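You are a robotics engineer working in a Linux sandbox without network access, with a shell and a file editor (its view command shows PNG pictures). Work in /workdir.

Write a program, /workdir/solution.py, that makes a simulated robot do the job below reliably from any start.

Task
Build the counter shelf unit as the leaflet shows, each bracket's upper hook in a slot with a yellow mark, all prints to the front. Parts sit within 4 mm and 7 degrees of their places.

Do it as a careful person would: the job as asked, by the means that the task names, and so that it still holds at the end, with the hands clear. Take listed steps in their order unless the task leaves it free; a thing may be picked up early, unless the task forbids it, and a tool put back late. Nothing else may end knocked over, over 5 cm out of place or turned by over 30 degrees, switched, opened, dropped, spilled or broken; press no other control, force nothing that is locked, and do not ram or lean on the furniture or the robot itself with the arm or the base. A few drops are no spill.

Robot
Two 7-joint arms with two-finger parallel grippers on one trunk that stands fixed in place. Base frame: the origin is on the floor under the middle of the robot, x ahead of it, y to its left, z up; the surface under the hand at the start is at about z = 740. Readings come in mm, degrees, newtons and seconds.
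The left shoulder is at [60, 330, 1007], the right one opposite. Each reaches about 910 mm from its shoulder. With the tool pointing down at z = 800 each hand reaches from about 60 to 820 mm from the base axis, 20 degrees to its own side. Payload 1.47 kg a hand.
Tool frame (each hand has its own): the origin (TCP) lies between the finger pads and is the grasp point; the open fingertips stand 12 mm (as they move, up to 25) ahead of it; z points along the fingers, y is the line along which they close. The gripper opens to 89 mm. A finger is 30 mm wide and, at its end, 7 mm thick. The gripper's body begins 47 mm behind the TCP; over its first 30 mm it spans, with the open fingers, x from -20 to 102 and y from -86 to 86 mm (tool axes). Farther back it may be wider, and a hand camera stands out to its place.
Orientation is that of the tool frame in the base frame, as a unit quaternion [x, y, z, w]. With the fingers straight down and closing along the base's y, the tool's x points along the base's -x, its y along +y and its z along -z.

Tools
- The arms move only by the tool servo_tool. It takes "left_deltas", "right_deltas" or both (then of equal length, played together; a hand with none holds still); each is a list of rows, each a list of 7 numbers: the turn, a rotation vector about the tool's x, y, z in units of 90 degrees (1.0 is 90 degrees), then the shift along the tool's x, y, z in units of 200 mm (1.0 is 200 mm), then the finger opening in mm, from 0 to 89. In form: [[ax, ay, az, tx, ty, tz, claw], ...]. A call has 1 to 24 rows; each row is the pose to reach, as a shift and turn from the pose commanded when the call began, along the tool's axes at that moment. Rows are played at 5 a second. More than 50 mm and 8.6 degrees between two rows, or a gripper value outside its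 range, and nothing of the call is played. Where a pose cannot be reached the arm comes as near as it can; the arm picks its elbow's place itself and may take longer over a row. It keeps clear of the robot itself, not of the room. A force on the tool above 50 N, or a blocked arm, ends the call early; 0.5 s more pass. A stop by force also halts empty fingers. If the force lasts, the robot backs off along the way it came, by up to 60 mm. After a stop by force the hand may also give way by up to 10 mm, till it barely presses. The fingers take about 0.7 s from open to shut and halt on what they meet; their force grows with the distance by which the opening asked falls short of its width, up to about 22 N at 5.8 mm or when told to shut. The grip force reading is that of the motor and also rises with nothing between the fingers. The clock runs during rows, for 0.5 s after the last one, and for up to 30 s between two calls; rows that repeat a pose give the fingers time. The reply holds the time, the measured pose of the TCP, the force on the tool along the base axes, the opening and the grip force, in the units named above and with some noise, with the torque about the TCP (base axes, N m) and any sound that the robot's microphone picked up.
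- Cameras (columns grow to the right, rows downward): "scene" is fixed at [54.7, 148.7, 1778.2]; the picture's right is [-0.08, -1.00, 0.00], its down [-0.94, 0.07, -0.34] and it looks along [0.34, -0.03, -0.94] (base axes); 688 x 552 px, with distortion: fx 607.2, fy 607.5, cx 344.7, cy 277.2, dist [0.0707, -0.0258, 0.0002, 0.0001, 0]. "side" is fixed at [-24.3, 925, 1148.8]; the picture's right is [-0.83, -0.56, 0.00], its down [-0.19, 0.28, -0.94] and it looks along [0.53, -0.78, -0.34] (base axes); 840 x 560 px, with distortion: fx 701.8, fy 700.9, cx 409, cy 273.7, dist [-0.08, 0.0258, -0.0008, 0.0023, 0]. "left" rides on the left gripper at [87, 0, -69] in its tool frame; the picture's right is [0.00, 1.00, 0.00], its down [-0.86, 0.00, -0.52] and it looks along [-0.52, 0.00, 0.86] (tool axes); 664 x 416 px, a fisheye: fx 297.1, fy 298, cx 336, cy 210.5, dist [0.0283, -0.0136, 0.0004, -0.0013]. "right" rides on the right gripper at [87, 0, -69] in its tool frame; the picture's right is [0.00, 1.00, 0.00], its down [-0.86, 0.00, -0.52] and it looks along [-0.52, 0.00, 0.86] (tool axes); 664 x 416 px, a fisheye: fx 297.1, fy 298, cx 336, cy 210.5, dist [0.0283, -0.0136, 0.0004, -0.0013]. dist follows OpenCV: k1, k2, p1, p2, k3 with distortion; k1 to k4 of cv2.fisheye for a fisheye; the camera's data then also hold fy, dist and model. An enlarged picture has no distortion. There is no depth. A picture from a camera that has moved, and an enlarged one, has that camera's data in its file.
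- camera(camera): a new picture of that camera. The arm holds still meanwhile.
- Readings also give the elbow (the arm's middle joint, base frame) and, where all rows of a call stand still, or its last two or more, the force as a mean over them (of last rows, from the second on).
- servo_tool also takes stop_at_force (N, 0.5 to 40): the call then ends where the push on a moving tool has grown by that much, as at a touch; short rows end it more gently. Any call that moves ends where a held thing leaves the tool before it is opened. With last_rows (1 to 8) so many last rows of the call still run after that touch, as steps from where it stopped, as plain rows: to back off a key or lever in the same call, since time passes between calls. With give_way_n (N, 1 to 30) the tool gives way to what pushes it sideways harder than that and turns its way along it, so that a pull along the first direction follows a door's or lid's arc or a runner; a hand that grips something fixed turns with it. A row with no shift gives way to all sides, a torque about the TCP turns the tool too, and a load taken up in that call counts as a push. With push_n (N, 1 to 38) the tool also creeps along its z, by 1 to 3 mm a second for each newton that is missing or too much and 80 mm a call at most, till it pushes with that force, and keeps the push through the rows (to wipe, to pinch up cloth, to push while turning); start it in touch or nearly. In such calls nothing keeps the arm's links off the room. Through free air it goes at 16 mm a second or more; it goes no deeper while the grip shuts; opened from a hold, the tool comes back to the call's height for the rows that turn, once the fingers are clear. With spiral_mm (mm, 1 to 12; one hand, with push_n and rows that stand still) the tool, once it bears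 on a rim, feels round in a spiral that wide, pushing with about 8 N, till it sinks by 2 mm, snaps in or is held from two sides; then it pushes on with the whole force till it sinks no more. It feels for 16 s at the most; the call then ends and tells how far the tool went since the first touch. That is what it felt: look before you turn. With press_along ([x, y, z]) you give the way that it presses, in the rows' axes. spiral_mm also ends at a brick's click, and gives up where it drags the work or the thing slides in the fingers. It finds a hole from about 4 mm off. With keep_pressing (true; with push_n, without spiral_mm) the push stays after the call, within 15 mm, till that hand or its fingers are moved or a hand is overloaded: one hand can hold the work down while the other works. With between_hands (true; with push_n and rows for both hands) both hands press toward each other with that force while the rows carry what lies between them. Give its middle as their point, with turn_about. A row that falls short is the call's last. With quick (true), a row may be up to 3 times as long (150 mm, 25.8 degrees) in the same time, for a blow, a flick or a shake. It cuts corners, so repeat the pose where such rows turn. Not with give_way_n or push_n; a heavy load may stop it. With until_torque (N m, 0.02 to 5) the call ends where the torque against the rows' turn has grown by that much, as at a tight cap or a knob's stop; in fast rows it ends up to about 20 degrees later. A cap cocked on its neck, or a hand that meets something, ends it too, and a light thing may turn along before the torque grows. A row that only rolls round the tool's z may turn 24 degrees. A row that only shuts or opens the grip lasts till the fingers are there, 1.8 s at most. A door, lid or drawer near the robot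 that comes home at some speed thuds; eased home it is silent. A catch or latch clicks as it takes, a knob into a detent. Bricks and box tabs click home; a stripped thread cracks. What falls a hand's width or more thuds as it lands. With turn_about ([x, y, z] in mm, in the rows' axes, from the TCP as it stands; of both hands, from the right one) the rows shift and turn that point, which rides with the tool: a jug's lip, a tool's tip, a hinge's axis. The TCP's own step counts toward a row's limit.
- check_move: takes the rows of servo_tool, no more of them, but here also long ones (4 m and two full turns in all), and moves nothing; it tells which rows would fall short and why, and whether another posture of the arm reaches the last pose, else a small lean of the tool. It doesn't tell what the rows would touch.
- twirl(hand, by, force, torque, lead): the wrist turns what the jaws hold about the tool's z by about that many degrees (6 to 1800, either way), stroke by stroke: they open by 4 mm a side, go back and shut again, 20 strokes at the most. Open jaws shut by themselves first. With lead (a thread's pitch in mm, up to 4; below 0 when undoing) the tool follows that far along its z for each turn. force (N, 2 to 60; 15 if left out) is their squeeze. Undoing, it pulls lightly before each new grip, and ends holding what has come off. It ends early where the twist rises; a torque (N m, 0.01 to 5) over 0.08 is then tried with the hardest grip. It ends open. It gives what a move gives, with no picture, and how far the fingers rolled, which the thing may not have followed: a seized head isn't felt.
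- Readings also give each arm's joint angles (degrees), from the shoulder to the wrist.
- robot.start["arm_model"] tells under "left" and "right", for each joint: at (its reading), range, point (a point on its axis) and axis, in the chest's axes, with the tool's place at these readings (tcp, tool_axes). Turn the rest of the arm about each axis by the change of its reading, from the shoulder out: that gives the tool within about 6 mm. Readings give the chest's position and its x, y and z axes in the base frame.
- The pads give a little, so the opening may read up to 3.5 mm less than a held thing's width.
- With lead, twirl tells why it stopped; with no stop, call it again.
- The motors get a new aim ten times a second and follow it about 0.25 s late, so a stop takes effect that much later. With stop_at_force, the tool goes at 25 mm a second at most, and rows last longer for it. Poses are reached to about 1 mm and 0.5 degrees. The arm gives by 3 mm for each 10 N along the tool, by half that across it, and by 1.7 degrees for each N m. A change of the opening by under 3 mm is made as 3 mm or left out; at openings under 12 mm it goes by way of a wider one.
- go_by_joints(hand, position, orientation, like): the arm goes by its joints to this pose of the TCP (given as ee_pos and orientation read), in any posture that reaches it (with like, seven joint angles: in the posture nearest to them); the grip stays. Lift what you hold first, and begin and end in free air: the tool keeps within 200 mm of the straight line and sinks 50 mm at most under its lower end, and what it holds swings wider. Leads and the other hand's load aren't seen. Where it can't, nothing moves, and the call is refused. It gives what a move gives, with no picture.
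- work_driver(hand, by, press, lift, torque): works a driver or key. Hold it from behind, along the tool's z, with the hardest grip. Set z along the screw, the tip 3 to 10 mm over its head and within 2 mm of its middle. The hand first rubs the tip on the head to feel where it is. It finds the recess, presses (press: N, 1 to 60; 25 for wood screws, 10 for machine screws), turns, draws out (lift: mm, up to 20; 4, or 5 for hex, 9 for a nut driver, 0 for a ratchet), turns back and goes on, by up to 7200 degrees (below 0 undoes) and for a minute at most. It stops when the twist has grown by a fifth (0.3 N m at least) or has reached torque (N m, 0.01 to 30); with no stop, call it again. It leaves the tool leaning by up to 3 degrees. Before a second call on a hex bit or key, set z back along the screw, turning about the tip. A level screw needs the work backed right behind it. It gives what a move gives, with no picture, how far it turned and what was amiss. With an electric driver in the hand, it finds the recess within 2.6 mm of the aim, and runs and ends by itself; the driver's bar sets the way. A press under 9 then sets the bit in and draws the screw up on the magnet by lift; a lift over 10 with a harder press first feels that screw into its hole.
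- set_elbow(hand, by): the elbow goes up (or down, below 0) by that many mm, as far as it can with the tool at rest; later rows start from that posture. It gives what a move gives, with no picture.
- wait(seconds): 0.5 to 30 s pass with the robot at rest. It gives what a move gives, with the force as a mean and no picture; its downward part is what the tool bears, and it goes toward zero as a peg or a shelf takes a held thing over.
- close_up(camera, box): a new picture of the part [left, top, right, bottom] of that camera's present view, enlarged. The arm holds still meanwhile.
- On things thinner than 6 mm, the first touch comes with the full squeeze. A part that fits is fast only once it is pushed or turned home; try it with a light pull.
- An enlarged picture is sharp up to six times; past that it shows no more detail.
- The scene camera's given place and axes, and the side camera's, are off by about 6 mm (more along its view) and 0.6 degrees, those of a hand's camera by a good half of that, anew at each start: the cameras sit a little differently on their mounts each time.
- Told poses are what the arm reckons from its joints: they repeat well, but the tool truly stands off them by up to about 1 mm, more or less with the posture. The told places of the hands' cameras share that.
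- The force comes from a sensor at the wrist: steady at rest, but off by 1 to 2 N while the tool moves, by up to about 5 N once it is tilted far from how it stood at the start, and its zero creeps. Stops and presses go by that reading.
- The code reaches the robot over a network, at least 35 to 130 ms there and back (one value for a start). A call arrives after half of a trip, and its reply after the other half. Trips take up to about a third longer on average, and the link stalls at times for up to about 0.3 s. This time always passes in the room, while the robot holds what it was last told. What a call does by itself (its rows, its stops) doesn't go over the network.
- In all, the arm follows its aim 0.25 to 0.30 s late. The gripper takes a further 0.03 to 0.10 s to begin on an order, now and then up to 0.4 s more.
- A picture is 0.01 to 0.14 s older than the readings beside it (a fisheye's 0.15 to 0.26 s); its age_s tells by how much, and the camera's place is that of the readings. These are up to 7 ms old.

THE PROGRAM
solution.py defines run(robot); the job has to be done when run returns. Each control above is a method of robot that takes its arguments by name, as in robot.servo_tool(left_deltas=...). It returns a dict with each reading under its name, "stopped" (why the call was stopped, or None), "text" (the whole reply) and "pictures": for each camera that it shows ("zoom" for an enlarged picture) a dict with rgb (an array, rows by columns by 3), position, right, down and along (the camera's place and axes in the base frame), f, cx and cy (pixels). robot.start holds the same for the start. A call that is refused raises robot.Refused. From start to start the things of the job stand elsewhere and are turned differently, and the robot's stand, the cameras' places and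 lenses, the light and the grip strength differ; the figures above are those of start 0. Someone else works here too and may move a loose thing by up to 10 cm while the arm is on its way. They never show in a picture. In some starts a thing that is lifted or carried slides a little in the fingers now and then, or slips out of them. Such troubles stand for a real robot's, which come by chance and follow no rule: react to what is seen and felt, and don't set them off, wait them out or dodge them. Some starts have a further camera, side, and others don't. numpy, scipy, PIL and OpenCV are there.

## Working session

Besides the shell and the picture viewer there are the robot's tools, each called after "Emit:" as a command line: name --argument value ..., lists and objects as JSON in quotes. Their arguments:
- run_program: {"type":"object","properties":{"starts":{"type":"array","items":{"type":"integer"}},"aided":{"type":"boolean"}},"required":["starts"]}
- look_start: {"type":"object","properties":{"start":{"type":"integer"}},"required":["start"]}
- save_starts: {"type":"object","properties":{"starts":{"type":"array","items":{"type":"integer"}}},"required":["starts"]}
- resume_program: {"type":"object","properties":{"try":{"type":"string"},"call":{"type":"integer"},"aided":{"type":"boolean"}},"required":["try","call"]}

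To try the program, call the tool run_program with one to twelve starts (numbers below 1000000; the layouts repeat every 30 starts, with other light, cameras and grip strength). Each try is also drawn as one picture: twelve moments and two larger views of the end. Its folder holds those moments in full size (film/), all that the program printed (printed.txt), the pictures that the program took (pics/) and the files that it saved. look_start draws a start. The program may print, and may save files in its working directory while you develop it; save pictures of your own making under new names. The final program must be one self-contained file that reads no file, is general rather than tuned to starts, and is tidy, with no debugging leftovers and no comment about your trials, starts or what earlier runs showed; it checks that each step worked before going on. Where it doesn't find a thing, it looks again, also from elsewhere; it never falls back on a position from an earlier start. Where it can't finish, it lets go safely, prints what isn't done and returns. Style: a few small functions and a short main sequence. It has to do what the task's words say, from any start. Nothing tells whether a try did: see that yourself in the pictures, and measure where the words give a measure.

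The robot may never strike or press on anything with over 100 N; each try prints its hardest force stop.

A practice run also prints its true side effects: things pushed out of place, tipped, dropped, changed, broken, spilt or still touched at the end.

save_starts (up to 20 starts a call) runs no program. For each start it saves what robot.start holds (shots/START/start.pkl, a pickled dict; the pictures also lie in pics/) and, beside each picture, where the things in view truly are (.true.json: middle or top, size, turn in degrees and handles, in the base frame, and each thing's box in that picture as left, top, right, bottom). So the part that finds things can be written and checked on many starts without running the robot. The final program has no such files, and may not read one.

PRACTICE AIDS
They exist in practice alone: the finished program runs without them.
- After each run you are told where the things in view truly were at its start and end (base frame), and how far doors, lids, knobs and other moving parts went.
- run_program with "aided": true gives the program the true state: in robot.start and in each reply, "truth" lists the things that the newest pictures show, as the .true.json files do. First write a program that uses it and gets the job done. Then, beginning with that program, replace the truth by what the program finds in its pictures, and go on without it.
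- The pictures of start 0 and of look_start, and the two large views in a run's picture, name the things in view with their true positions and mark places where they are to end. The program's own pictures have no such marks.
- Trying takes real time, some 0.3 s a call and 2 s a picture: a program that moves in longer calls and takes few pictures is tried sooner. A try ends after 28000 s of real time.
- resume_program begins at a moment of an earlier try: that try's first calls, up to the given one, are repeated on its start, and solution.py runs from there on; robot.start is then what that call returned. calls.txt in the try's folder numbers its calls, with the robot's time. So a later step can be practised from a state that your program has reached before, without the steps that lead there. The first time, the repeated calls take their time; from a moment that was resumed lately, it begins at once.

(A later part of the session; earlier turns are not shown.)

View /workdir/pics/a.png

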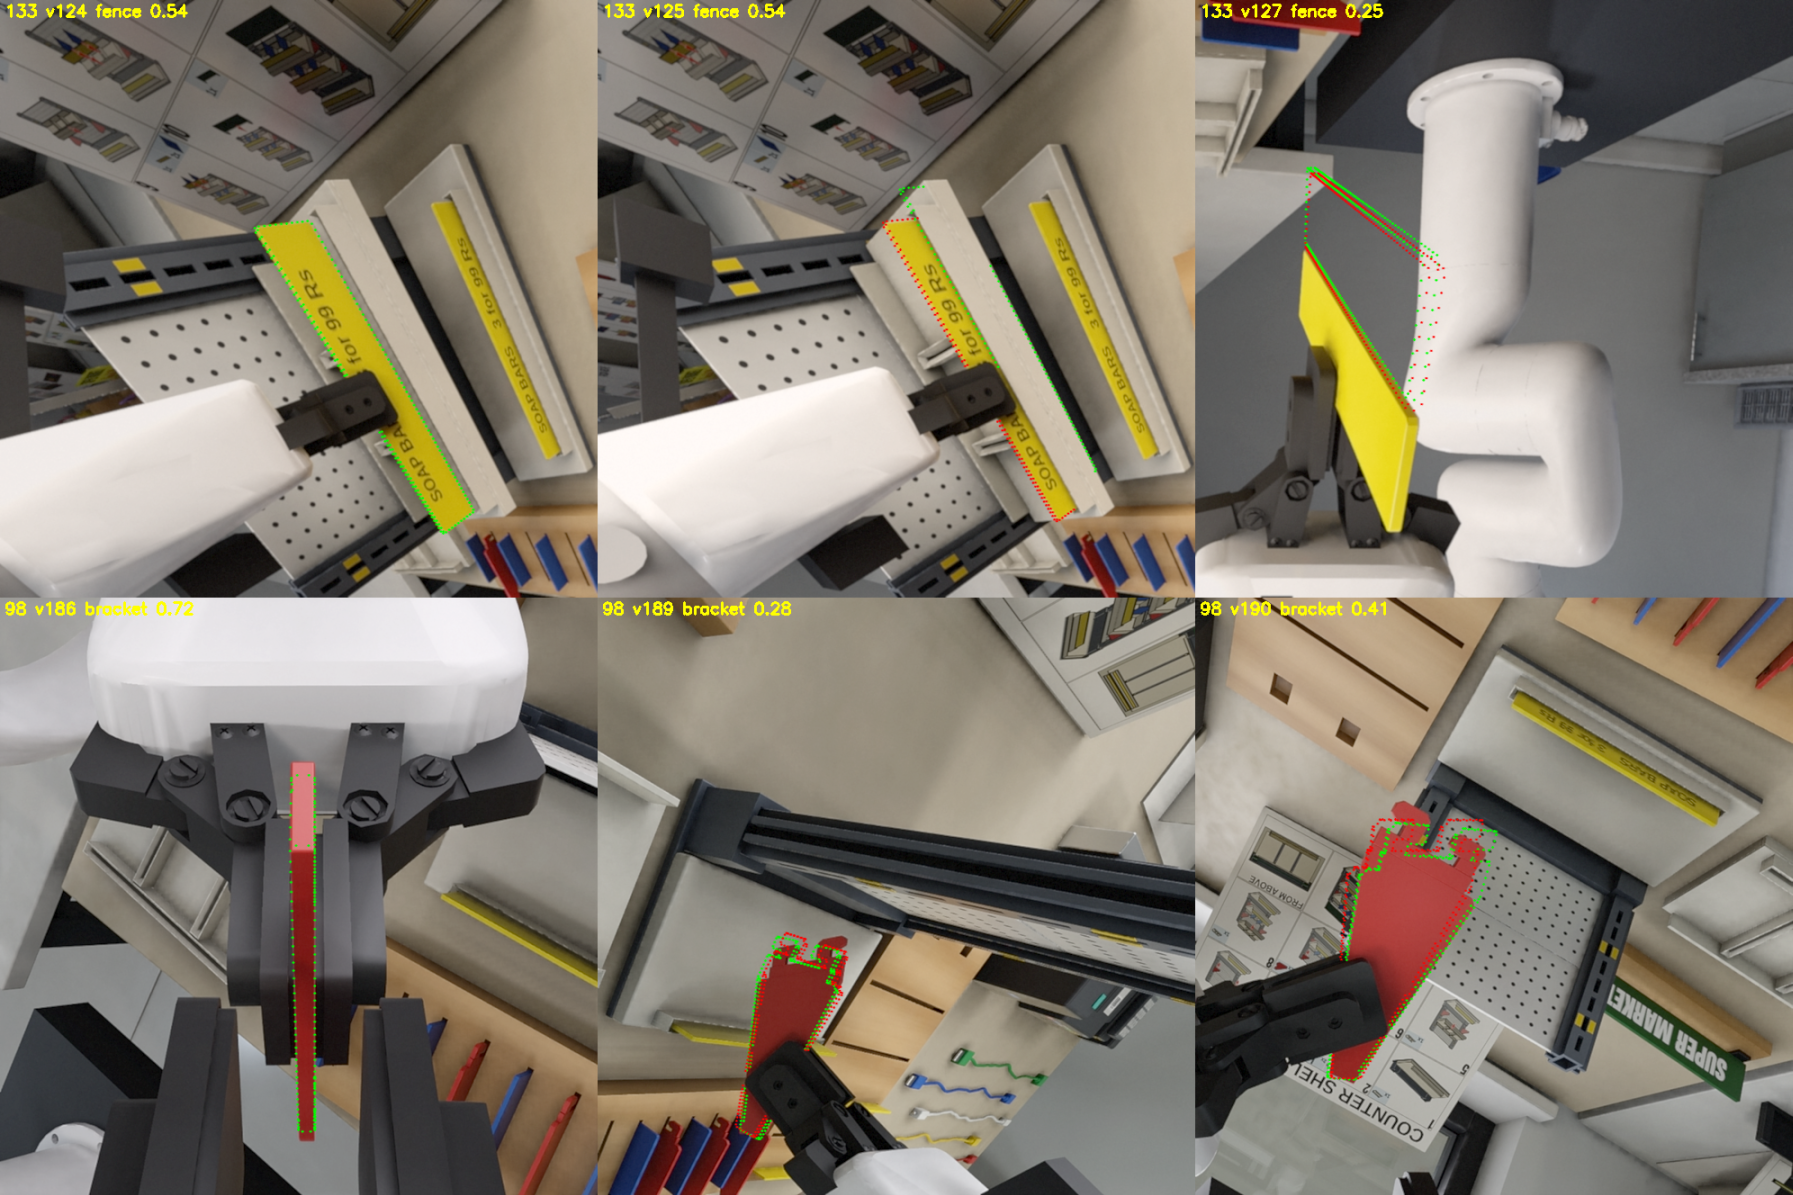

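```bash
cd /workdir; ls; ls src w runs | head -120; wc -l src/*
```

```text
b.sh
old
pics
runs
shots
solution.py
src
src_022
start0
w
runs:
003_start0
004_start2
005_start2
006_start2
007_start2
008_start2
009_start2
010_start2
011_start0
011_start1
011_start4
011_start5
012_start2
013_start1
013_start2
014_start2
015_start30
015_start33
015_start37
015_start43
015_start44
015_start48
015_start51
015_start52
015_start53
015_start58
016_start2
016_start30
016_start43
016_start58
017_start0
018_start12
018_start19
018_start2
018_start5
019_start12
019_start19
019_start2
019_start5
020_start12
020_start19
020_start2
020_start5
021_start19
022_start12
022_start19
022_start2
022_start5
023_start61
023_start63
023_start64
023_start66
023_start67
023_start68
023_start69
023_start70
023_start82
023_start85
024_start63
025_start63
026_start110
027_start100
027_start101
027_start104
027_start105
027_start106
027_start107
027_start114
027_start93
027_start97
027_start98
027_start99
028_start0
029_start0
030_start100
030_start101
030_start106
030_start107
030_start120
030_start133
030_start138
030_start141
030_start143
030_start93
030_start98
031_start100
031_start101
031_start107
031_start120
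031_start133
031_start138
031_start142
031_start143
031_start145
031_start93
031_start98

src:
a_head.py
b_shapes.py
c_fit.py
d_hand.py
e_plan.py
f_find.py
g_bench.py
h_grasp.py
i_work.py
j_job.py

w:
aid.py
ba.py
cam.py
d_base.py
d_base2.py
d_base3.py
d_shelf.py
dev.py
dims.py
   68 src/a_head.py
  145 src/b_shapes.py
  195 src/c_fit.py
  162 src/d_hand.py
  125 src/e_plan.py
  283 src/f_find.py
  241 src/g_bench.py
  227 src/h_grasp.py
  271 src/i_work.py
   64 src/j_job.py
 1781 total
```

```bash
cd /workdir; cat src/a_head.py src/b_shapes.py src/c_fit.py
```

```text
"""Build the counter shelf unit of the leaflet.

Every part is found with the hand cameras by fitting its edges, taken, carried along a
checked path, felt into its place and looked at again.  Lengths are in mm, angles in degrees.
Poses are 4 x 4 matrices; a part's own x runs along it, y to its back and z up.
"""
import collections
import functools
import itertools

import cv2
import numpy as np
from numpy.linalg import inv, norm
from scipy.optimize import least_squares
from scipy.spatial import KDTree
from scipy.spatial.transform import Rotation

TABLE = 740.0
UP = np.array([0.0, 0.0, 1.0])
FOUND = 0.42            # the share of its edges that a thing must show
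RANDOM = np.random.default_rng(0)


class Trouble(Exception):
    """A step did not work."""


class Lost(Trouble):
    """A thing is not where it was thought to be."""


# ---------------------------------------------------------------- poses

def pose(x=0.0, y=0.0, z=0.0, rx=0.0, ry=0.0, rz=0.0):
    """A shift and a rotation vector as a matrix."""
    matrix = np.eye(4)
    matrix[:3, :3] = cv2.Rodrigues(np.radians([rx, ry, rz]))[0]
    matrix[:3, 3] = x, y, z
    return matrix


def vector(matrix):
    """The six numbers that pose() takes."""
    return np.r_[matrix[:3, 3], Rotation.from_matrix(matrix[:3, :3]).as_rotvec(degrees=True)]


def frame(origin, axes):
    matrix = np.eye(4)
    matrix[:3, :3] = np.transpose(axes)
    matrix[:3, 3] = origin
    return matrix


def apply(matrix, points):
    return np.asarray(points, float) @ matrix[:3, :3].T + matrix[:3, 3]


def unit(v):
    return v / (norm(v, axis=-1, keepdims=True) + 1e-9)


def heading(v):
    return np.degrees(np.arctan2(v[1], v[0]))


def wrapped(angle):
    return (angle + 180) % 360 - 180


# ---------------------------------------------------------------- shapes

def box(x, y, z):
    """A box from its three ranges; a single number is a range about zero."""
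    return np.transpose([(-r, r) if np.isscalar(r) else sorted(r) for r in (x, y, z)]).astype(float)


def gaps(points, boxes):
    """About how far each point lies outside the nearest of the boxes; below zero inside one."""
    return np.maximum(boxes[:, 0] - points[:, None], points[:, None] - boxes[:, 1]).max(-1).min(-1)


def loop(*corners):
    return [(a, b) for a, b in zip(corners, corners[1:] + corners[:1])]


def rim(x, y, z):
    """The edges of a level rectangle."""
    (x0, y0, _), (x1, y1, _) = box(x, y, 0)
    return loop((x0, y0, z), (x1, y0, z), (x1, y1, z), (x0, y1, z))


def wires(x, y, z):
    """The twelve edges of a box."""
    low, high = rim(x, y, z[0]), rim(x, y, z[1])
    return low + high + [(a[0], b[0]) for a, b in zip(low, high)]


def about(middle, half):
    return middle - half, middle + half


def plate(outline, half):
    """The edges of an upright plate with an outline in x and z."""
    faces = [loop(*[(x, y, z) for x, z in outline]) for y in (-half, half)]
    return faces[0] + faces[1] + [(a[0], b[0]) for a, b in zip(*faces)]


class Shape:
    """Boxes that hide and obstruct, and edges, cut into short pieces, that show in pictures."""

    def __init__(self, blocks=(), boxes=(), edges=(), piece=3.0):
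        self.boxes = np.array([box(*b) for b in (*blocks, *boxes)])
        pieces = []
        for a, b in [*edges, *(e for block in blocks for e in wires(*block))]:
            stops = np.linspace(a, b, max(1, round(norm(np.subtract(b, a)) / piece)) + 1)
            pieces += zip(stops[:-1], stops[1:])
        self.edges = np.array(pieces)
        self.bounds = np.array([self.boxes[:, 0].min(0), self.boxes[:, 1].max(0)])


class Thing:
    """A part of some kind at some pose; match tells how well the pictures bore that out."""

    def __init__(self, kind, place):
        self.kind, self.shape, self.pose = kind, SHAPES[kind], place
        self.match, self.inspected, self.marks = 0.0, False, np.zeros(len(SLOTS))

    def middle(self):
        return apply(self.pose, self.shape.bounds.mean(0))

    def corners(self, margin=0.0):
        return apply(self.pose, list(itertools.product(*(self.shape.bounds + [[-margin], [margin]]).T)))


def fingertip(opening):
    return 25.5 - 13 * (opening / 89) ** 2


def finger_boxes(opening):
    """The fingers and the palm in the tool's frame."""
    tip, gap = fingertip(opening), opening / 2
    links = [(15.5, gap, 7.5, (tip - 40, tip)), (8, gap, 14, (tip - 40, tip - 9)), (15, gap, 19, (tip - 50, tip - 39)),
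             (13, 0.6 * gap, 0.4 * gap + 32, (-47, tip - 48)), (7, gap, 59 - 0.38 * gap, (-75, tip - 57))]
    return np.array([box(27, 51, (-77, -46))]
                    + [box(x, (s * y, s * (y + thick)), z) for x, y, thick, z in links for s in SIDES])


BODY = np.array([box(34, 51, (-150, -77)), box((-59, -34), 18, (-119, -79)), box(42, 42, (-290, -150)),
                 box((73, 103), 22, (-80, -65)), box((73, 110), 22, (-99, -77)), box((34, 85), 12, (-125, -90))])
CAMERA = frame((87, 0, -69), [(0, 1, 0), (-0.8555, 0, -0.5178), (-0.5178, 0, 0.8555)])
POST, POST_TOP, FLOOR = 105.0, 232.0, 8.0       # sockets from the middle, an upright's length, a socket's floor
SLOTS = 60.0 + 22.0 * np.arange(8)              # the slots' middles over an upright's foot
SIDES = (-1, 1)
BRACKET = [(-87.5, 0), (-7.5, 0), (-5.3, -2.2), (-5.3, -6), (0, -6), (0, -7), (7, -7), (9, -9), (9, -19.3),
           (3.5, -19.3), (3.5, -13.8), (0, -13.8), (0, -29), (7, -29), (9, -31), (9, -41.3), (3.5, -41.3),
           (3.5, -35.8), (0, -35.8), (0, -41.8), (-12, -41.8), (-87.5, -12)]


def channel(x, y, floor):
    """Boxes and edges of a funnel-mouthed channel with the given outer ranges."""
    (x0, y0, _), (x1, y1, _) = box(x, y, 0)
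    mouth = floor + 15.6
    slot = rim((x0 + 3.4, x1 - 3.4), (y0 + 3.4, y1 - 3.4), mouth - 3)
    walls = [(x, (y0, y0 + 1)), (x, (y1 - 1, y1)), ((x0, x0 + 1), y), ((x1 - 1, x1), y)]
    return [(x, y, (floor, mouth - 3))] + [(*wall, (floor, mouth)) for wall in walls], rim(x, y, mouth) + slot


def base_shape():
    boxes, edges = channel(99.8, about(-104.9, 5.15), 19.2)
    blocks = [(90, 7.7, (3, 43))] + [(about(s * POST, 14.85), 14.85, (3, 43)) for s in SIDES]
    edges += rim(124.6, (-112.5, -17.4), 19) + [e for s in SIDES for e in rim(about(s * POST, 10.2), 10.2, 43)]
    return Shape(blocks, boxes + [(124.6, (-112.5, -17.4), (0, 19)), (125, (-114, 16), (0, 3))], edges)


def upright_shape():
    lips = [((s * 10, s * 17), (t * 2.4, t * 5), (40, POST_TOP)) for s in SIDES for t in SIDES]
    slots = [e for z in SLOTS for e in loop(*[(x, -10, z + h) for x, h in ((-2.5, -8), (2.5, -8), (2.5, 8), (-2.5, 8))])]
    return Shape([(10, 10, (0, POST_TOP)), *lips], edges=rim(7.35, 7.35, POST_TOP) + slots, piece=4.0)


def shelf_shape():
    boxes, edges = [(111.4, 45.8, (0, 14.6))], []
    for x, y in [(99.8, (-45.8, -36))] + [(about(s * 35, 5.05), (-36, 41)) for s in SIDES]:
        boxes, edges = (a + b for a, b in zip((boxes, edges), channel(x, y, 14.5)))
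    edges += [((s * 111.4, -45.8, 0), (s * 111.4, 45.8, 0)) for s in SIDES] + rim(111.4, 45.8, 14.6)
    return Shape([(99.9, (42.9, 45.9), (14.6, 33.8))], boxes, edges)


def header_shape():
    feet = [(about(s * POST, r), r, z) for s in SIDES for r, z in ((10, (12, 17)), (6.5, (0, 12)))]
    return Shape([(120, 2, (17, 72)), *feet])


def leaflet_shape():
    """An A3 sheet that leans back by 30 degrees, with the lines between its pictures."""
    def spot(x, up):
        return x, up * 0.5, up * 0.866

    edges = [(spot(x, 17), spot(x, 273)) for x in (-200, -100, 0, 100, 200)]
    edges += [(spot(-200, up), spot(200, up)) for up in (17, 102, 188, 273)]
    edges += loop(spot(-210, 8), spot(210, 8), spot(210, 305), spot(-210, 305))
    return Shape((), [(210, (up * 0.5 + 1, 155), (0, up * 0.866)) for up in range(20, 310, 15)], edges, 12.0)


SHAPES = {
    "leaflet": leaflet_shape(), "plate rack": Shape([(150.3, 105, (0, 17.5))], piece=6.0),
    "small rack": Shape([(126, 57.7, (0, 22))], piece=6.0), "holder": Shape([(122.2, 25, (0, 18.3))], piece=6.0),
    "base": base_shape(), "upright": upright_shape(), "shelf": shelf_shape(), "header": header_shape(),
    "fence": Shape([(94.5, 1.5, (0, 30))]), "panel": Shape([(93.5, 1.5, (0, 97))]), "divider": Shape([(33, 1.5, (0, 40))], piece=2.0),
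    "bracket": Shape(edges=plate(BRACKET, 1.5), piece=2.0, boxes=[
        ((x, -5.3), 1.5, (z, 0)) for x, z in ((-87.5, -12), (-68, -19.5), (-49, -27), (-30, -34.5))]
        + [((-12, 0), 1.5, (-41.8, -6)), ((0, 9), 1.5, (-19.3, -7)), ((0, 9), 1.5, (-41.3, -29))]),
}

# ---------------------------------------------------------------- pictures and edge fitting

class View:
    """A picture of a hand camera.  Blocks are the poses and boxes of whatever the hands put in its way."""

    def __init__(self, picture, hand, tool, blocks):
        self.picture, self.hand, self.tool, self.blocks = picture, hand, tool, blocks

    def rgb(self):
        return cv2.GaussianBlur(self.picture["rgb"].astype(np.float32), (0, 0), 0.7)

    def camera(self, mount=None):
        """The camera's pose, corrected for how it really sits on the hand."""
        return self.tool @ CAMERA @ pose(*(self.hand.mount if mount is None else mount))

    def project(self, points, mount=None):
        return pixels(self.picture, apply(inv(self.camera(mount)), points))

    def sees(self, points, things):
        """Which points lie in the picture, hidden neither by the things nor by the hand."""
        camera = self.camera()
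        local = apply(inv(camera), points)
        size = np.array(self.picture["rgb"].shape[1::-1])
        spots = pixels(self.picture, local)
        seen = (unit(local)[:, 2] > 0.48) & ((spots > 4) & (spots < size - 5)).all(1)
        for place, boxes in [(t.pose, t.shape.boxes) for t in things] + self.blocks:
            back = inv(place)
            seen[seen] = ~crosses(apply(back, camera[:3, 3]), apply(back, points[seen]), boxes)
        return seen

    def sample(self, image, spots):
        spots = spots.astype(np.float32)
        return cv2.remap(image, spots[..., 0], spots[..., 1], cv2.INTER_LINEAR, None, cv2.BORDER_REPLICATE)


def pixels(lens, local):
    """Where points in the camera's own axes lie in its picture."""
    flat = local[..., :2] / np.maximum(local[..., 2:], 1e-3)
    if lens.get("model") == "fisheye":
        radius = norm(flat, axis=-1, keepdims=True) + 1e-9
        angle = np.arctan(radius)
        flat = flat / radius * angle * np.polyval([*lens["dist"][::-1], 1], angle ** 2)
    return flat * [lens["f"], lens.get("fy", lens["f"])] + [lens["cx"], lens["cy"]]


def crosses(eye, points, boxes):
    """Whether the line from the eye to each point passes through one of the boxes."""
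    enter, leave = 0, 1
    for rays, low, high in zip((points - eye + 1e-9).T, (boxes[:, 0] + 0.15 - eye).T, (boxes[:, 1] - 0.15 - eye).T):
        low, high = low[:, None] / rays, high[:, None] / rays
        enter, leave = np.maximum(enter, np.minimum(low, high)), np.minimum(leave, np.maximum(low, high))
    return (enter < leave).any(0)


class Probe:
    """The edges that a picture shows across the visible edges of a thing's model."""

    def __init__(self, view, thing, others, spread):
        ends = apply(thing.pose, thing.shape.edges)
        seen = view.sees(ends.mean(1), [thing, *others])
        span = np.diff(view.project(ends), axis=1)[:, 0]
        keep = np.flatnonzero(seen & (norm(span, axis=1) > 0.8))
        keep = keep[np.linspace(0, len(keep) - 1, min(len(keep), 500)).astype(int)]
        self.view, self.count, self.points = view, len(keep), thing.shape.edges[keep].mean(1)
        self.normals = unit(span[keep]) @ [[0, 1], [-1, 0]]
        self.spots = view.project(apply(thing.pose, self.points))
        self.slopes = np.stack([self.moved(thing.pose @ pose(*step)) for step in np.eye(6) * 0.1], 1) * 10
        if self.count:
            self.scale = np.median(norm(self.slopes[:, :3], axis=1))
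            self.reach = int(np.clip(2.8 * norm(self.slopes * spread, axis=1).max(), 8, 150))
            self.find_edges(span[keep])

    def moved(self, place):
        """How far each model point moves across its edge, in pixels."""
        return ((self.view.project(apply(place, self.points)) - self.spots) * self.normals).sum(1)

    def find_edges(self, span):
        steps = np.arange(-self.reach - 2, self.reach + 3)[:, None]
        lines = self.spots[:, None] + steps * self.normals[:, None]
        along = unit(span) * np.clip(norm(span, axis=1), 6, 16)[:, None]
        rgb = np.stack([self.view.sample(self.view.rgb, lines + k * along[:, None]) for k in np.linspace(-0.5, 0.5, 5)])
        change = rgb[:, :, 2:] - rgb[:, :, :-2]
        change = (norm(change.mean(0), axis=-1) - 0.5 * norm(change.std(0), axis=-1)).clip(0)
        before, here, after = change[:, :-2], change[:, 1:-1], change[:, 2:]
        contrast = here / (rgb.mean((0, 3))[:, 2:-2] + 30)
        peak = (here > before) & (here >= after) & (contrast > 0.012)
        self.strength = np.where(peak, contrast / (contrast + 0.08), 0).astype(np.float32)
        self.offset = steps[2:-2, 0] + np.where(peak, (after - before) / (2 * (2 * here - before - after) + 1e-9), 0)

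    def score(self, steps, slack):
        """For each of many small steps of the thing, how well its edges then lie on the picture's."""
        width = max(0.8, slack * self.scale)
        near = self.strength.copy()
        for k in range(1, min(int(2.5 * width) + 1, self.reach)):
            faded = self.strength * np.exp(-0.5 * (k / width) ** 2)
            near[:, k:] = np.maximum(near[:, k:], faded[:, :-k])
            near[:, :-k] = np.maximum(near[:, :-k], faded[:, k:])
        near -= 0.7 * cv2.blur(near, (int(10 * width) | 1, 1))
        columns = np.float32(self.slopes) @ np.float32(steps.T) + np.float32(self.reach)
        rows = np.repeat(np.arange(self.count, dtype=np.float32)[:, None], len(steps), 1)
        return np.float32(self.share) @ cv2.remap(near, columns, rows, cv2.INTER_NEAREST, None, cv2.BORDER_REPLICATE)

    def nearest(self, expected, slack):
        """The offset of the edge that best answers each model point, and its weight."""
        width = max(0.9, slack * self.scale)
        merit = self.strength * np.exp(-0.5 * ((self.offset - expected[:, None]) / width) ** 2)
        best = np.arange(self.count), merit.argmax(1)
        return self.offset[best], merit[best]


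def weigh(probes, spread):
    """Share out the say among the model points: more to those that few others can stand in for."""
    slopes = np.vstack([p.slopes / p.scale for p in probes]) * spread
    leverage = (slopes @ inv(slopes.T @ slopes + 2 * np.eye(6)) * slopes).sum(1)
    shares = np.minimum(leverage, 0.2) + 2 / len(leverage)
    for p, share in zip(probes, np.split(shares / shares.sum(), np.cumsum([p.count for p in probes]))):
        p.share = share


def search(probes, prior, spread):
    """The step of the thing, within about the spread of the prior step, that suits the pictures best."""
    slopes = np.vstack([p.slopes * spread / p.scale * np.sqrt(p.share)[:, None] for p in probes])
    _, sway, axes = np.linalg.svd(slopes, full_matrices=False)
    expected = axes @ (prior / spread)
    steps, slack = RANDOM.normal(size=(2000, 6)) + expected, max(0.25 * sway[0], 0.8)
    steps[:100] = 0
    while True:
        merit = sum(p.score(steps @ axes * spread, slack) for p in probes) - 0.004 * ((steps - expected) ** 2).sum(1)
        best = steps[np.argsort(-merit)[:50]]
        if slack < 0.2:
            return best[0] @ axes * spread
        dice = RANDOM.random((1000, 6))
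        noise = np.where(dice < 0.08, 1.3, (dice < 0.4) * np.minimum(slack / (sway + 1e-6), 0.5))
        steps = np.vstack([best, np.repeat(best, 20, 0) + RANDOM.normal(size=(1000, 6)) * noise])
        slack *= 0.75


def settle(probes, prior, spread):
    """Least squares on the nearest edges; prior is the step that leads back to the expected state."""
    step = np.zeros(len(spread))
    for slack in (0.6, 0.5, 0.4, 0.3, 0.3, 0.3):
        matrix, right = np.diag(spread ** -2.0), prior / spread ** 2
        for p in probes:
            offset, weight = p.nearest(p.slopes @ step, slack)
            weight = 0.15 * weight / (0.5 + 0.4 * p.scale) ** 2
            matrix, right = matrix + (p.slopes.T * weight) @ p.slopes, right + p.slopes.T @ (weight * offset)
        step = np.linalg.solve(matrix, right)
    return step


def fit(thing, views, others, spread):
    """A copy of the thing, moved onto its edges in the views, with the share of them that were found."""
    spread = np.maximum(np.array(spread, float), 1e-3)
    found = Thing(thing.kind, thing.pose)
    for method, reach in ((search, spread), (search, spread), (settle, spread.clip(0, 0.5)), (settle, spread.clip(0, 0.5))):
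        probes = [p for p in (Probe(view, found, others, reach) for view in views) if p.count >= 6]
        if not probes:
            return found
        weigh(probes, spread)
        step = method(probes, vector(inv(found.pose) @ thing.pose), spread)
        found.pose = found.pose @ pose(*step)
    found.match = float(sum(p.nearest(p.slopes @ step, 0.4)[1] @ p.share for p in probes))
    return found


def locate(thing, views, others, spread):
    """Fit a thing where it is expected, or much farther off if the views clearly say so."""
    best = fit(thing, views, others, spread)
    for wider in (5, 10, 10):
        far = fit(thing, views, others, np.multiply(spread, wider))
        best = far if far.match > best.match + 0.06 else best
        if best.match > FOUND + 0.05:
            break
    return best


def calibrate(hand, base, views, others):
    """Fit the seat of a hand's camera together with the pose of the base, which lies level on the table."""
    level = pose(*base.pose[:2, 3], TABLE, rz=heading(base.pose[:2, 0]))
    points, state = apply(inv(base.pose), base.corners()), np.zeros(12)
    spread = np.array([10, 10, 1, 0.1, 0.1, 3, 3.5, 3.5, 4, 0.35, 0.35, 0.35])

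    def misfit(state):
        corners = apply(level @ pose(*state[:6]), points)
        errors = [(view.project(corners, state[6:]) - spot) / view.picture["f"] / 0.004 for view, spot in zip(views, spots)]
        return np.r_[np.ravel([e / np.sqrt(1 + norm(e) / 2) for e in errors]), state / spread]

    base.pose = level
    for shift, turn, tries in ((12, 1.0, 3), (5, 0.7, 2), (2, 0.4, 1)):
        fits = [[fit(base, [view], others, (shift, shift, 0.4 * shift, 0.4, 0.4, turn)) for _ in range(tries)] for view in views]
        spots = [view.project(max(found, key=lambda t: t.match).corners()) for view, found in zip(views, fits)]
        state = least_squares(misfit, state).x
        base.pose, hand.mount = level @ pose(*state[:6]), state[6:]
```

```bash
cd /workdir; cat src/d_hand.py src/e_plan.py
```

```text
# ---------------------------------------------------------------- the hands

def tool_pose(position, camera_side, lean=0.0):
    """Fingers down, the camera toward a compass angle; lean swings the fingers toward the camera's side."""
    return pose(*position, rz=camera_side) @ pose(ry=-lean) @ pose(rx=180)


class Turn:
    """The way from one orientation to another: about the vertical, the short way plus whole turns."""

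    def __init__(self, start, goal, turns=0):
        *_, z, w = Rotation.from_matrix(goal[:3, :3] @ start[:3, :3].T).as_quat()
        self.start, self.twist = start, wrapped(2 * np.degrees(np.arctan2(z, w))) + 360 * turns
        self.swing = vector(pose(rz=-self.twist) @ goal @ inv(start))[3:]
        self.angle = abs(self.twist) + norm(self.swing)

    def path(self, stops, step):
        """Poses along straight lines between stops, each a position and a share of the turn."""
        rows = []
        for a, b in zip(stops, stops[1:]):
            count = int(max(norm(b[:3] - a[:3]) / step, abs(b[3] - a[3]) * self.angle / 7.5)) + 1
            rows += list(np.linspace(a, b, count + 1)[1:])
        rows = np.array(rows)
        turned = (Rotation.from_rotvec(rows[:, 3:] * [0, 0, self.twist], degrees=True)
                  * Rotation.from_rotvec(rows[:, 3:] * self.swing, degrees=True))
        path = np.tile(np.eye(4), (len(rows), 1, 1))
        path[:, :3, :3], path[:, :3, 3] = turned.as_matrix() @ self.start[:3, :3], rows[:, :3]
        return path


def glide(start, goal, step=45.0, turns=0):
    return Turn(start, goal, turns).path([np.r_[start[:3, 3], 0], np.r_[goal[:3, 3], 1]], step)


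class Hand:
    """One arm with its gripper and camera."""

    POSTURE = [15, -7, -52, 87, -6, 92, 2]      # the joints at home

    def __init__(self, robot, name):
        self.robot, self.name = robot, name
        self.side = 1 if name == "left" else -1
        self.shoulder = np.add(robot.start["chest position"], robot.start["arm_model"][name]["point"][0])
        self.lens = robot.start["pictures"][name]
        self.mount, self.claw, self.load, self.grasp = np.zeros(6), 89.0, None, None
        self.home = tool_pose((400, self.side * 640, 1180), self.side * 40, 5)
        self.mate, self.shunned = None, []
        self.read(robot.start)

    def call(self, control, **arguments):
        try:
            reply = getattr(self.robot, control)(**arguments)
        except self.robot.Refused as refusal:
            raise Trouble(f"the robot refused: {refusal}") from None
        for hand in sorted((self, self.mate), key=lambda h: bool(h.load)):
            hand.read(reply)

    def read(self, reply):
        reading = {key[len(self.name) + 1:]: value for key, value in reply.items() if key.startswith(self.name)}
        self.pose = frame(reading["ee_pos"], Rotation.from_quat(reading["orientation"]).as_matrix().T)
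        self.force, self.opening = np.array(reading["force"]), reading["opening"]
        self.joints, self.elbow, self.stopped = reading["joint angles"], reading["elbow"], reply["stopped"]
        if self.load and (self.opening < self.grasp.width / 2 or "left the tool" in (self.stopped or "")):
            kind, self.load = self.load.kind, None
            raise Lost(f"the {kind} slipped from the fingers")

    def posture(self, path):
        """For each pose, with the elbow up: wrist, elbow, stretch of the arm, bend and spin of the wrist."""
        path = np.reshape(path, (-1, 4, 4))
        along = path[:, :3, 2]
        heel = path[:, :3, 3] - 247 * along - self.shoulder
        forearm = unit(heel)
        for _ in range(3):
            out = unit(forearm - (forearm * along).sum(1, keepdims=True) * along)
            wrist = heel - 76 * out
            stretch, ahead = norm(wrist, axis=1, keepdims=True), unit(wrist)
            above = unit(UP - ahead[:, 2:] * ahead)
            slope = np.arccos(np.clip((stretch ** 2 + 351 ** 2 - 298 ** 2) / (2 * 351 * stretch), -1, 1))
            forearm = np.cos(slope + 0.22) * ahead - np.sin(slope + 0.22) * above
        elbow = wrist - 351 * (np.cos(slope) * ahead - np.sin(slope) * above)
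        bend = np.degrees(np.arccos((forearm * along).sum(1).clip(-1, 1)))
        spin = np.degrees(np.arctan2((out * path[:, :3, 1]).sum(1), (out * path[:, :3, 0]).sum(1)))
        return wrist + self.shoulder, elbow + self.shoulder, stretch[:, 0], bend, spin

    def play(self, path, claw=None, **options):
        """Go through the poses; False if the robot stopped or fell short."""
        self.claw = self.claw if claw is None else claw
        for first in range(0, len(path), 24):
            steps = [vector(inv(self.pose) @ p) for p in path[first:first + 24]]
            rows = [[*(s[3:] / 90), *(s[:3] / 200), self.claw] for s in steps]
            self.call("servo_tool", **{self.name + "_deltas": rows}, **options)
            short = vector(inv(self.pose) @ path[first:first + 24][-1])
            if self.stopped or norm(short[:3]) > 4 or norm(short[3:]) > 1:
                return False
        return True

    def move(self, goal, step=45.0, **options):
        return self.play(glide(self.pose, goal, step), **options)

    def shift(self, by, step=45.0, **options):
        return self.move(pose(*by) @ self.pose, step, **options)

    def close_in(self, goal, point=(0, 0, 0), tolerance=0.3):
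        """Correct the pose until a point in the tool's frame is where the goal puts it."""
        for attempt in range(7):
            off = apply(goal, point) - apply(self.pose, point)
            if attempt < 2 and norm(vector(inv(goal) @ self.pose)[3:]) > 0.4:
                self.move(goal)
            elif norm(off) > tolerance:
                self.shift(off)
            else:
                break
        if norm(apply(goal, point) - apply(self.pose, point)) > 3:
            raise Trouble("the arm cannot get there")

    def held(self):
        """What the hand holds, in the base frame."""
        return [Thing(self.load.kind, self.pose @ self.load.pose)] if self.load else []

    def points(self):
        """The skin of the hand and of what it holds, in the tool's frame."""
        if not self.load:
            return bare_hand(self.claw)
        return np.vstack([bare_hand(self.grasp.width), apply(self.load.pose, skin(self.load.shape.boxes))])

    def grip(self, claw):
        self.play([self.pose] * 2, claw)

    def raise_elbow(self):
        _, elbow, _, _, spin = self.posture(self.pose)
        if elbow[0, 2] - self.elbow[2] > 35 and abs(spin[0]) < 155:
            self.call("set_elbow", hand=self.name, by=float(elbow[0, 2] - self.elbow[2]))

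    def untwist(self):
        """At home, get back into the usual posture if the arm has wound itself into another."""
        if np.abs(np.subtract(self.joints, self.POSTURE)).max() > 75:
            print("  untwist", self.name, self.joints)  #D
            self.call("go_by_joints", hand=self.name, position=self.home[:3, 3].tolist(),
                      orientation=Rotation.from_matrix(self.home[:3, :3]).as_quat().tolist(), like=self.POSTURE)

    def look(self, at=None):
        """A picture at rest: the whole view, or a close-up that takes in the given points."""
        self.call("wait", seconds=0.5)
        if at is None:
            picture = self.robot.camera(camera=self.name)["pictures"][self.name]
        else:
            size = np.array(self.lens["rgb"].shape[1::-1])
            spots = pixels(self.lens, apply(inv(self.pose @ CAMERA @ pose(*self.mount)), at))
            low, high = np.clip(spots.min(0) - 6, 0, size), np.clip(spots.max(0) + 6, 0, size)
            half = np.minimum(max(50, (high - low).max() / 2), size / 2)
            middle = np.clip((low + high) / 2, half, size - half)
            frame_box = [int(v) for v in (*(middle - half), *(middle + half))]
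            picture = self.robot.close_up(camera=self.name, box=frame_box)["pictures"]["zoom"]
        return self.view(self.pose, picture)

    def view(self, tool, picture=None):
        """The view from a pose, past the hand's own fingers and load and past the other hand."""
        blocks = [(tool, finger_boxes(self.opening))] + ([(tool @ self.load.pose, self.load.shape.boxes)] if self.load else [])
        blocks.append((self.mate.pose, np.vstack([BODY, finger_boxes(self.mate.opening)])))
        return View(picture or self.lens, self, tool, blocks)


# ---------------------------------------------------------------- keeping clear

def skin(boxes, spacing=9.0):
    """Points all over the faces of the boxes."""
    points = []
    for low, high in boxes:
        axes = [np.linspace(a, b, int((b - a) / spacing) + 2) for a, b in zip(low, high)]
        grid = np.stack(np.meshgrid(*axes), -1).reshape(-1, 3)
        points.append(grid[((grid == low) | (grid == high)).any(1)])
    return np.vstack(points)


LIMB = skin([box(42, 42, 42)], 14)


class Relief:
    """How high the things stand over each spot of the table, widened by a few margins."""

    MARGINS, CELL, CORNER = (3, 10, 24), 2.0, np.array([-100.0, -900.0])

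    def __init__(self, things, area, floor, afloat):
        """Outside the area, where nothing is known, things are taken to stand tall.  Afloat are points in the air."""
        blocks = [apply(t.pose, list(itertools.product(*block.T))) for t in things for block in t.shape.boxes]
        heights, known = np.full((900, 650), TABLE, np.float32), np.zeros((900, 650), np.uint8)
        for corners in sorted(blocks, key=lambda c: c[:, 2].max()):
            cv2.fillConvexPoly(heights, self.outline(corners), float(corners[:, 2].max()))
        cv2.fillConvexPoly(known, self.outline(area), 1)
        heights = np.maximum(heights, np.where(cv2.dilate(known, np.ones((61, 61))), 0, TABLE + 170)).clip(floor).astype(np.float32)
        discs = [cv2.getStructuringElement(cv2.MORPH_ELLIPSE, (m | 1, m | 1)) for m in self.MARGINS]
        self.layers = np.stack([cv2.dilate(heights, disc) + m for disc, m in zip(discs, self.MARGINS)])
        self.afloat = None if afloat is None else KDTree(afloat)

    def outline(self, points):
        return cv2.convexHull(np.rint((points[:, :2] - self.CORNER) / self.CELL).astype(np.int32))

    def headroom(self, points):
        """For each margin, how high the points are above it."""
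        x, y = np.moveaxis(np.rint((points[..., :2] - self.CORNER) / self.CELL).astype(int), -1, 0)
        return points[..., 2] - self.layers[:, y.clip(0, 899), x.clip(0, 649)]

    def crowding(self, points):
        """For each row of points, how many of the margins it breaks."""
        broken = (self.headroom(points) < 0).any(-1)
        if self.afloat:
            broken |= self.afloat.query(points, distance_upper_bound=40)[0].min(-1) < np.c_[list(self.MARGINS)] + 10
        return broken.sum(0)


@functools.cache
def bare_hand(claw, spared=4):
    """The skin of a hand, without so much of the fingertips."""
    fingers = skin(finger_boxes(claw), 7)
    return np.vstack([skin(BODY), fingers[fingers[:, 2] < fingertip(claw) - spared]])


def strain(hand, path):
    """How awkward the poses are for the arm: 0 easy, 1 just possible."""
    wrist, _, stretch, bend, _ = hand.posture(path)
    path = np.reshape(path, (-1, 4, 4))
    links = np.stack([wrist, *(path[:, :3, 3] - back * path[:, :3, 2] for back in (80, 247))])
    gap = norm(links[..., :2] - hand.shoulder[:2] * [1, -1], axis=-1).min(0)
    return np.max([(stretch - 560) / 78, (215 - stretch) / 50, (45 - bend) / 25, (bend - 130) / 25, (260 - gap) / 60, 0 * gap], 0)


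def skeleton(hand, path):
    """For each pose, points along the arm from the shoulder to the fingers."""
    path = np.reshape(path, (-1, 4, 4))
    wrist, elbow = hand.posture(path)[:2]
    joints = np.stack([0 * wrist + hand.shoulder, elbow, wrist, path[:, :3, 3] - 247 * path[:, :3, 2], path[:, :3, 3]], 1)
    return np.concatenate([joints[:, 1:] + share * (joints[:, :-1] - joints[:, 1:]) for share in (0, 0.25, 0.5, 0.75)], 1)


def arm_gap(hand, path, mate_path):
    """For each pose, how near the arm comes to the other arm at any of that one's poses."""
    return norm(skeleton(hand, path)[:, :, None] - skeleton(hand.mate, mate_path).reshape(-1, 3), axis=-1).min((1, 2))


def crowding(hand, path, points, relief):
    """How many margins the hand and the forearm break at each pose."""
    path = np.reshape(path, (-1, 4, 4))
    wrist, elbow = hand.posture(path)[:2]
    limb = np.concatenate([(wrist + k * (elbow - wrist))[:, None] + LIMB for k in (0, 0.2, 0.4)], 1)
    body = points @ path[:, :3, :3].transpose(0, 2, 1) + path[:, None, :3, 3]
    return relief.crowding(np.concatenate([body, limb], 1))


def winding(hand, path):
    """The wrist's spin along a path that starts where the hand is."""
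    spin = np.unwrap(hand.posture([hand.pose, *path])[4], period=360)
    return spin + 360 * np.round((hand.side * hand.joints[6] - spin[0]) / 360)


def route(hand, goal, relief):
    """A short path to the goal that the arm can follow and that keeps clear of all things."""
    points, ends = hand.points(), (np.r_[hand.pose[:3, 3], 0], np.r_[goal[:3, 3], 1])
    turn = min((Turn(hand.pose, goal, k) for k in (0, -1, 1)),
               key=lambda t: max(abs(winding(hand, t.path(ends, 45))[-1]), 185))
    limit = max(1.0, *strain(hand, [hand.pose, goal])) + 0.03
    berth = min(220, *arm_gap(hand, [hand.pose, goal], hand.mate.pose)) - 5

    def cost(stops):
        path = turn.path([ends[0], *stops, ends[1]], 22)
        spin = np.abs(winding(hand, path))
        awkward = (strain(hand, path) - limit).clip(0).sum() + (spin - max(185, spin[0], spin[-1])).clip(0).sum() / 20
        awkward += (berth - arm_gap(hand, path, hand.mate.pose)).clip(0).sum() / 50
        broken = crowding(hand, path, points, relief)
        broken[0] = min(broken[0], 2)
        return 22 * len(path) + np.array([0, 40, 400, 1e4])[broken].sum() + (1e4 + 1e3 * awkward) * (awkward > 0)

    top = max(ends[0][2], ends[1][2])
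    tries = [np.array([[*ends[0][:2], top + up, 0], [*ends[1][:2], top + up, 1]]) for up in (0, 40, 90, 160, 240)]
    tries = [np.linspace(*ends, 4)[1:3]] + tries
    ranked = sorted(((cost(stops), k) for k, stops in enumerate(tries)))
    for attempt in range(400):
        best = tries[ranked[0][1]]
        if ranked[0][0] < 22 * len(turn.path([ends[0], *best, ends[1]], 22)) + 100 + 5 * attempt:
            break
        stops = tries[ranked[RANDOM.integers(min(4, len(ranked)))][1]]
        stops = stops + RANDOM.normal(size=(2, 4)) * [1, 1, 0.6, 0.004] * RANDOM.choice([15, 50, 120])
        tries.append(stops.clip([180, -620, TABLE, 0], [900, 640, 1300, 1]))
        ranked = sorted(ranked + [(cost(tries[-1]), len(tries) - 1)])
    if ranked[0][0] >= 1e4:
        raise Trouble("no free path")
    return turn.path([ends[0], *tries[ranked[0][1]], ends[1]], 45)
```

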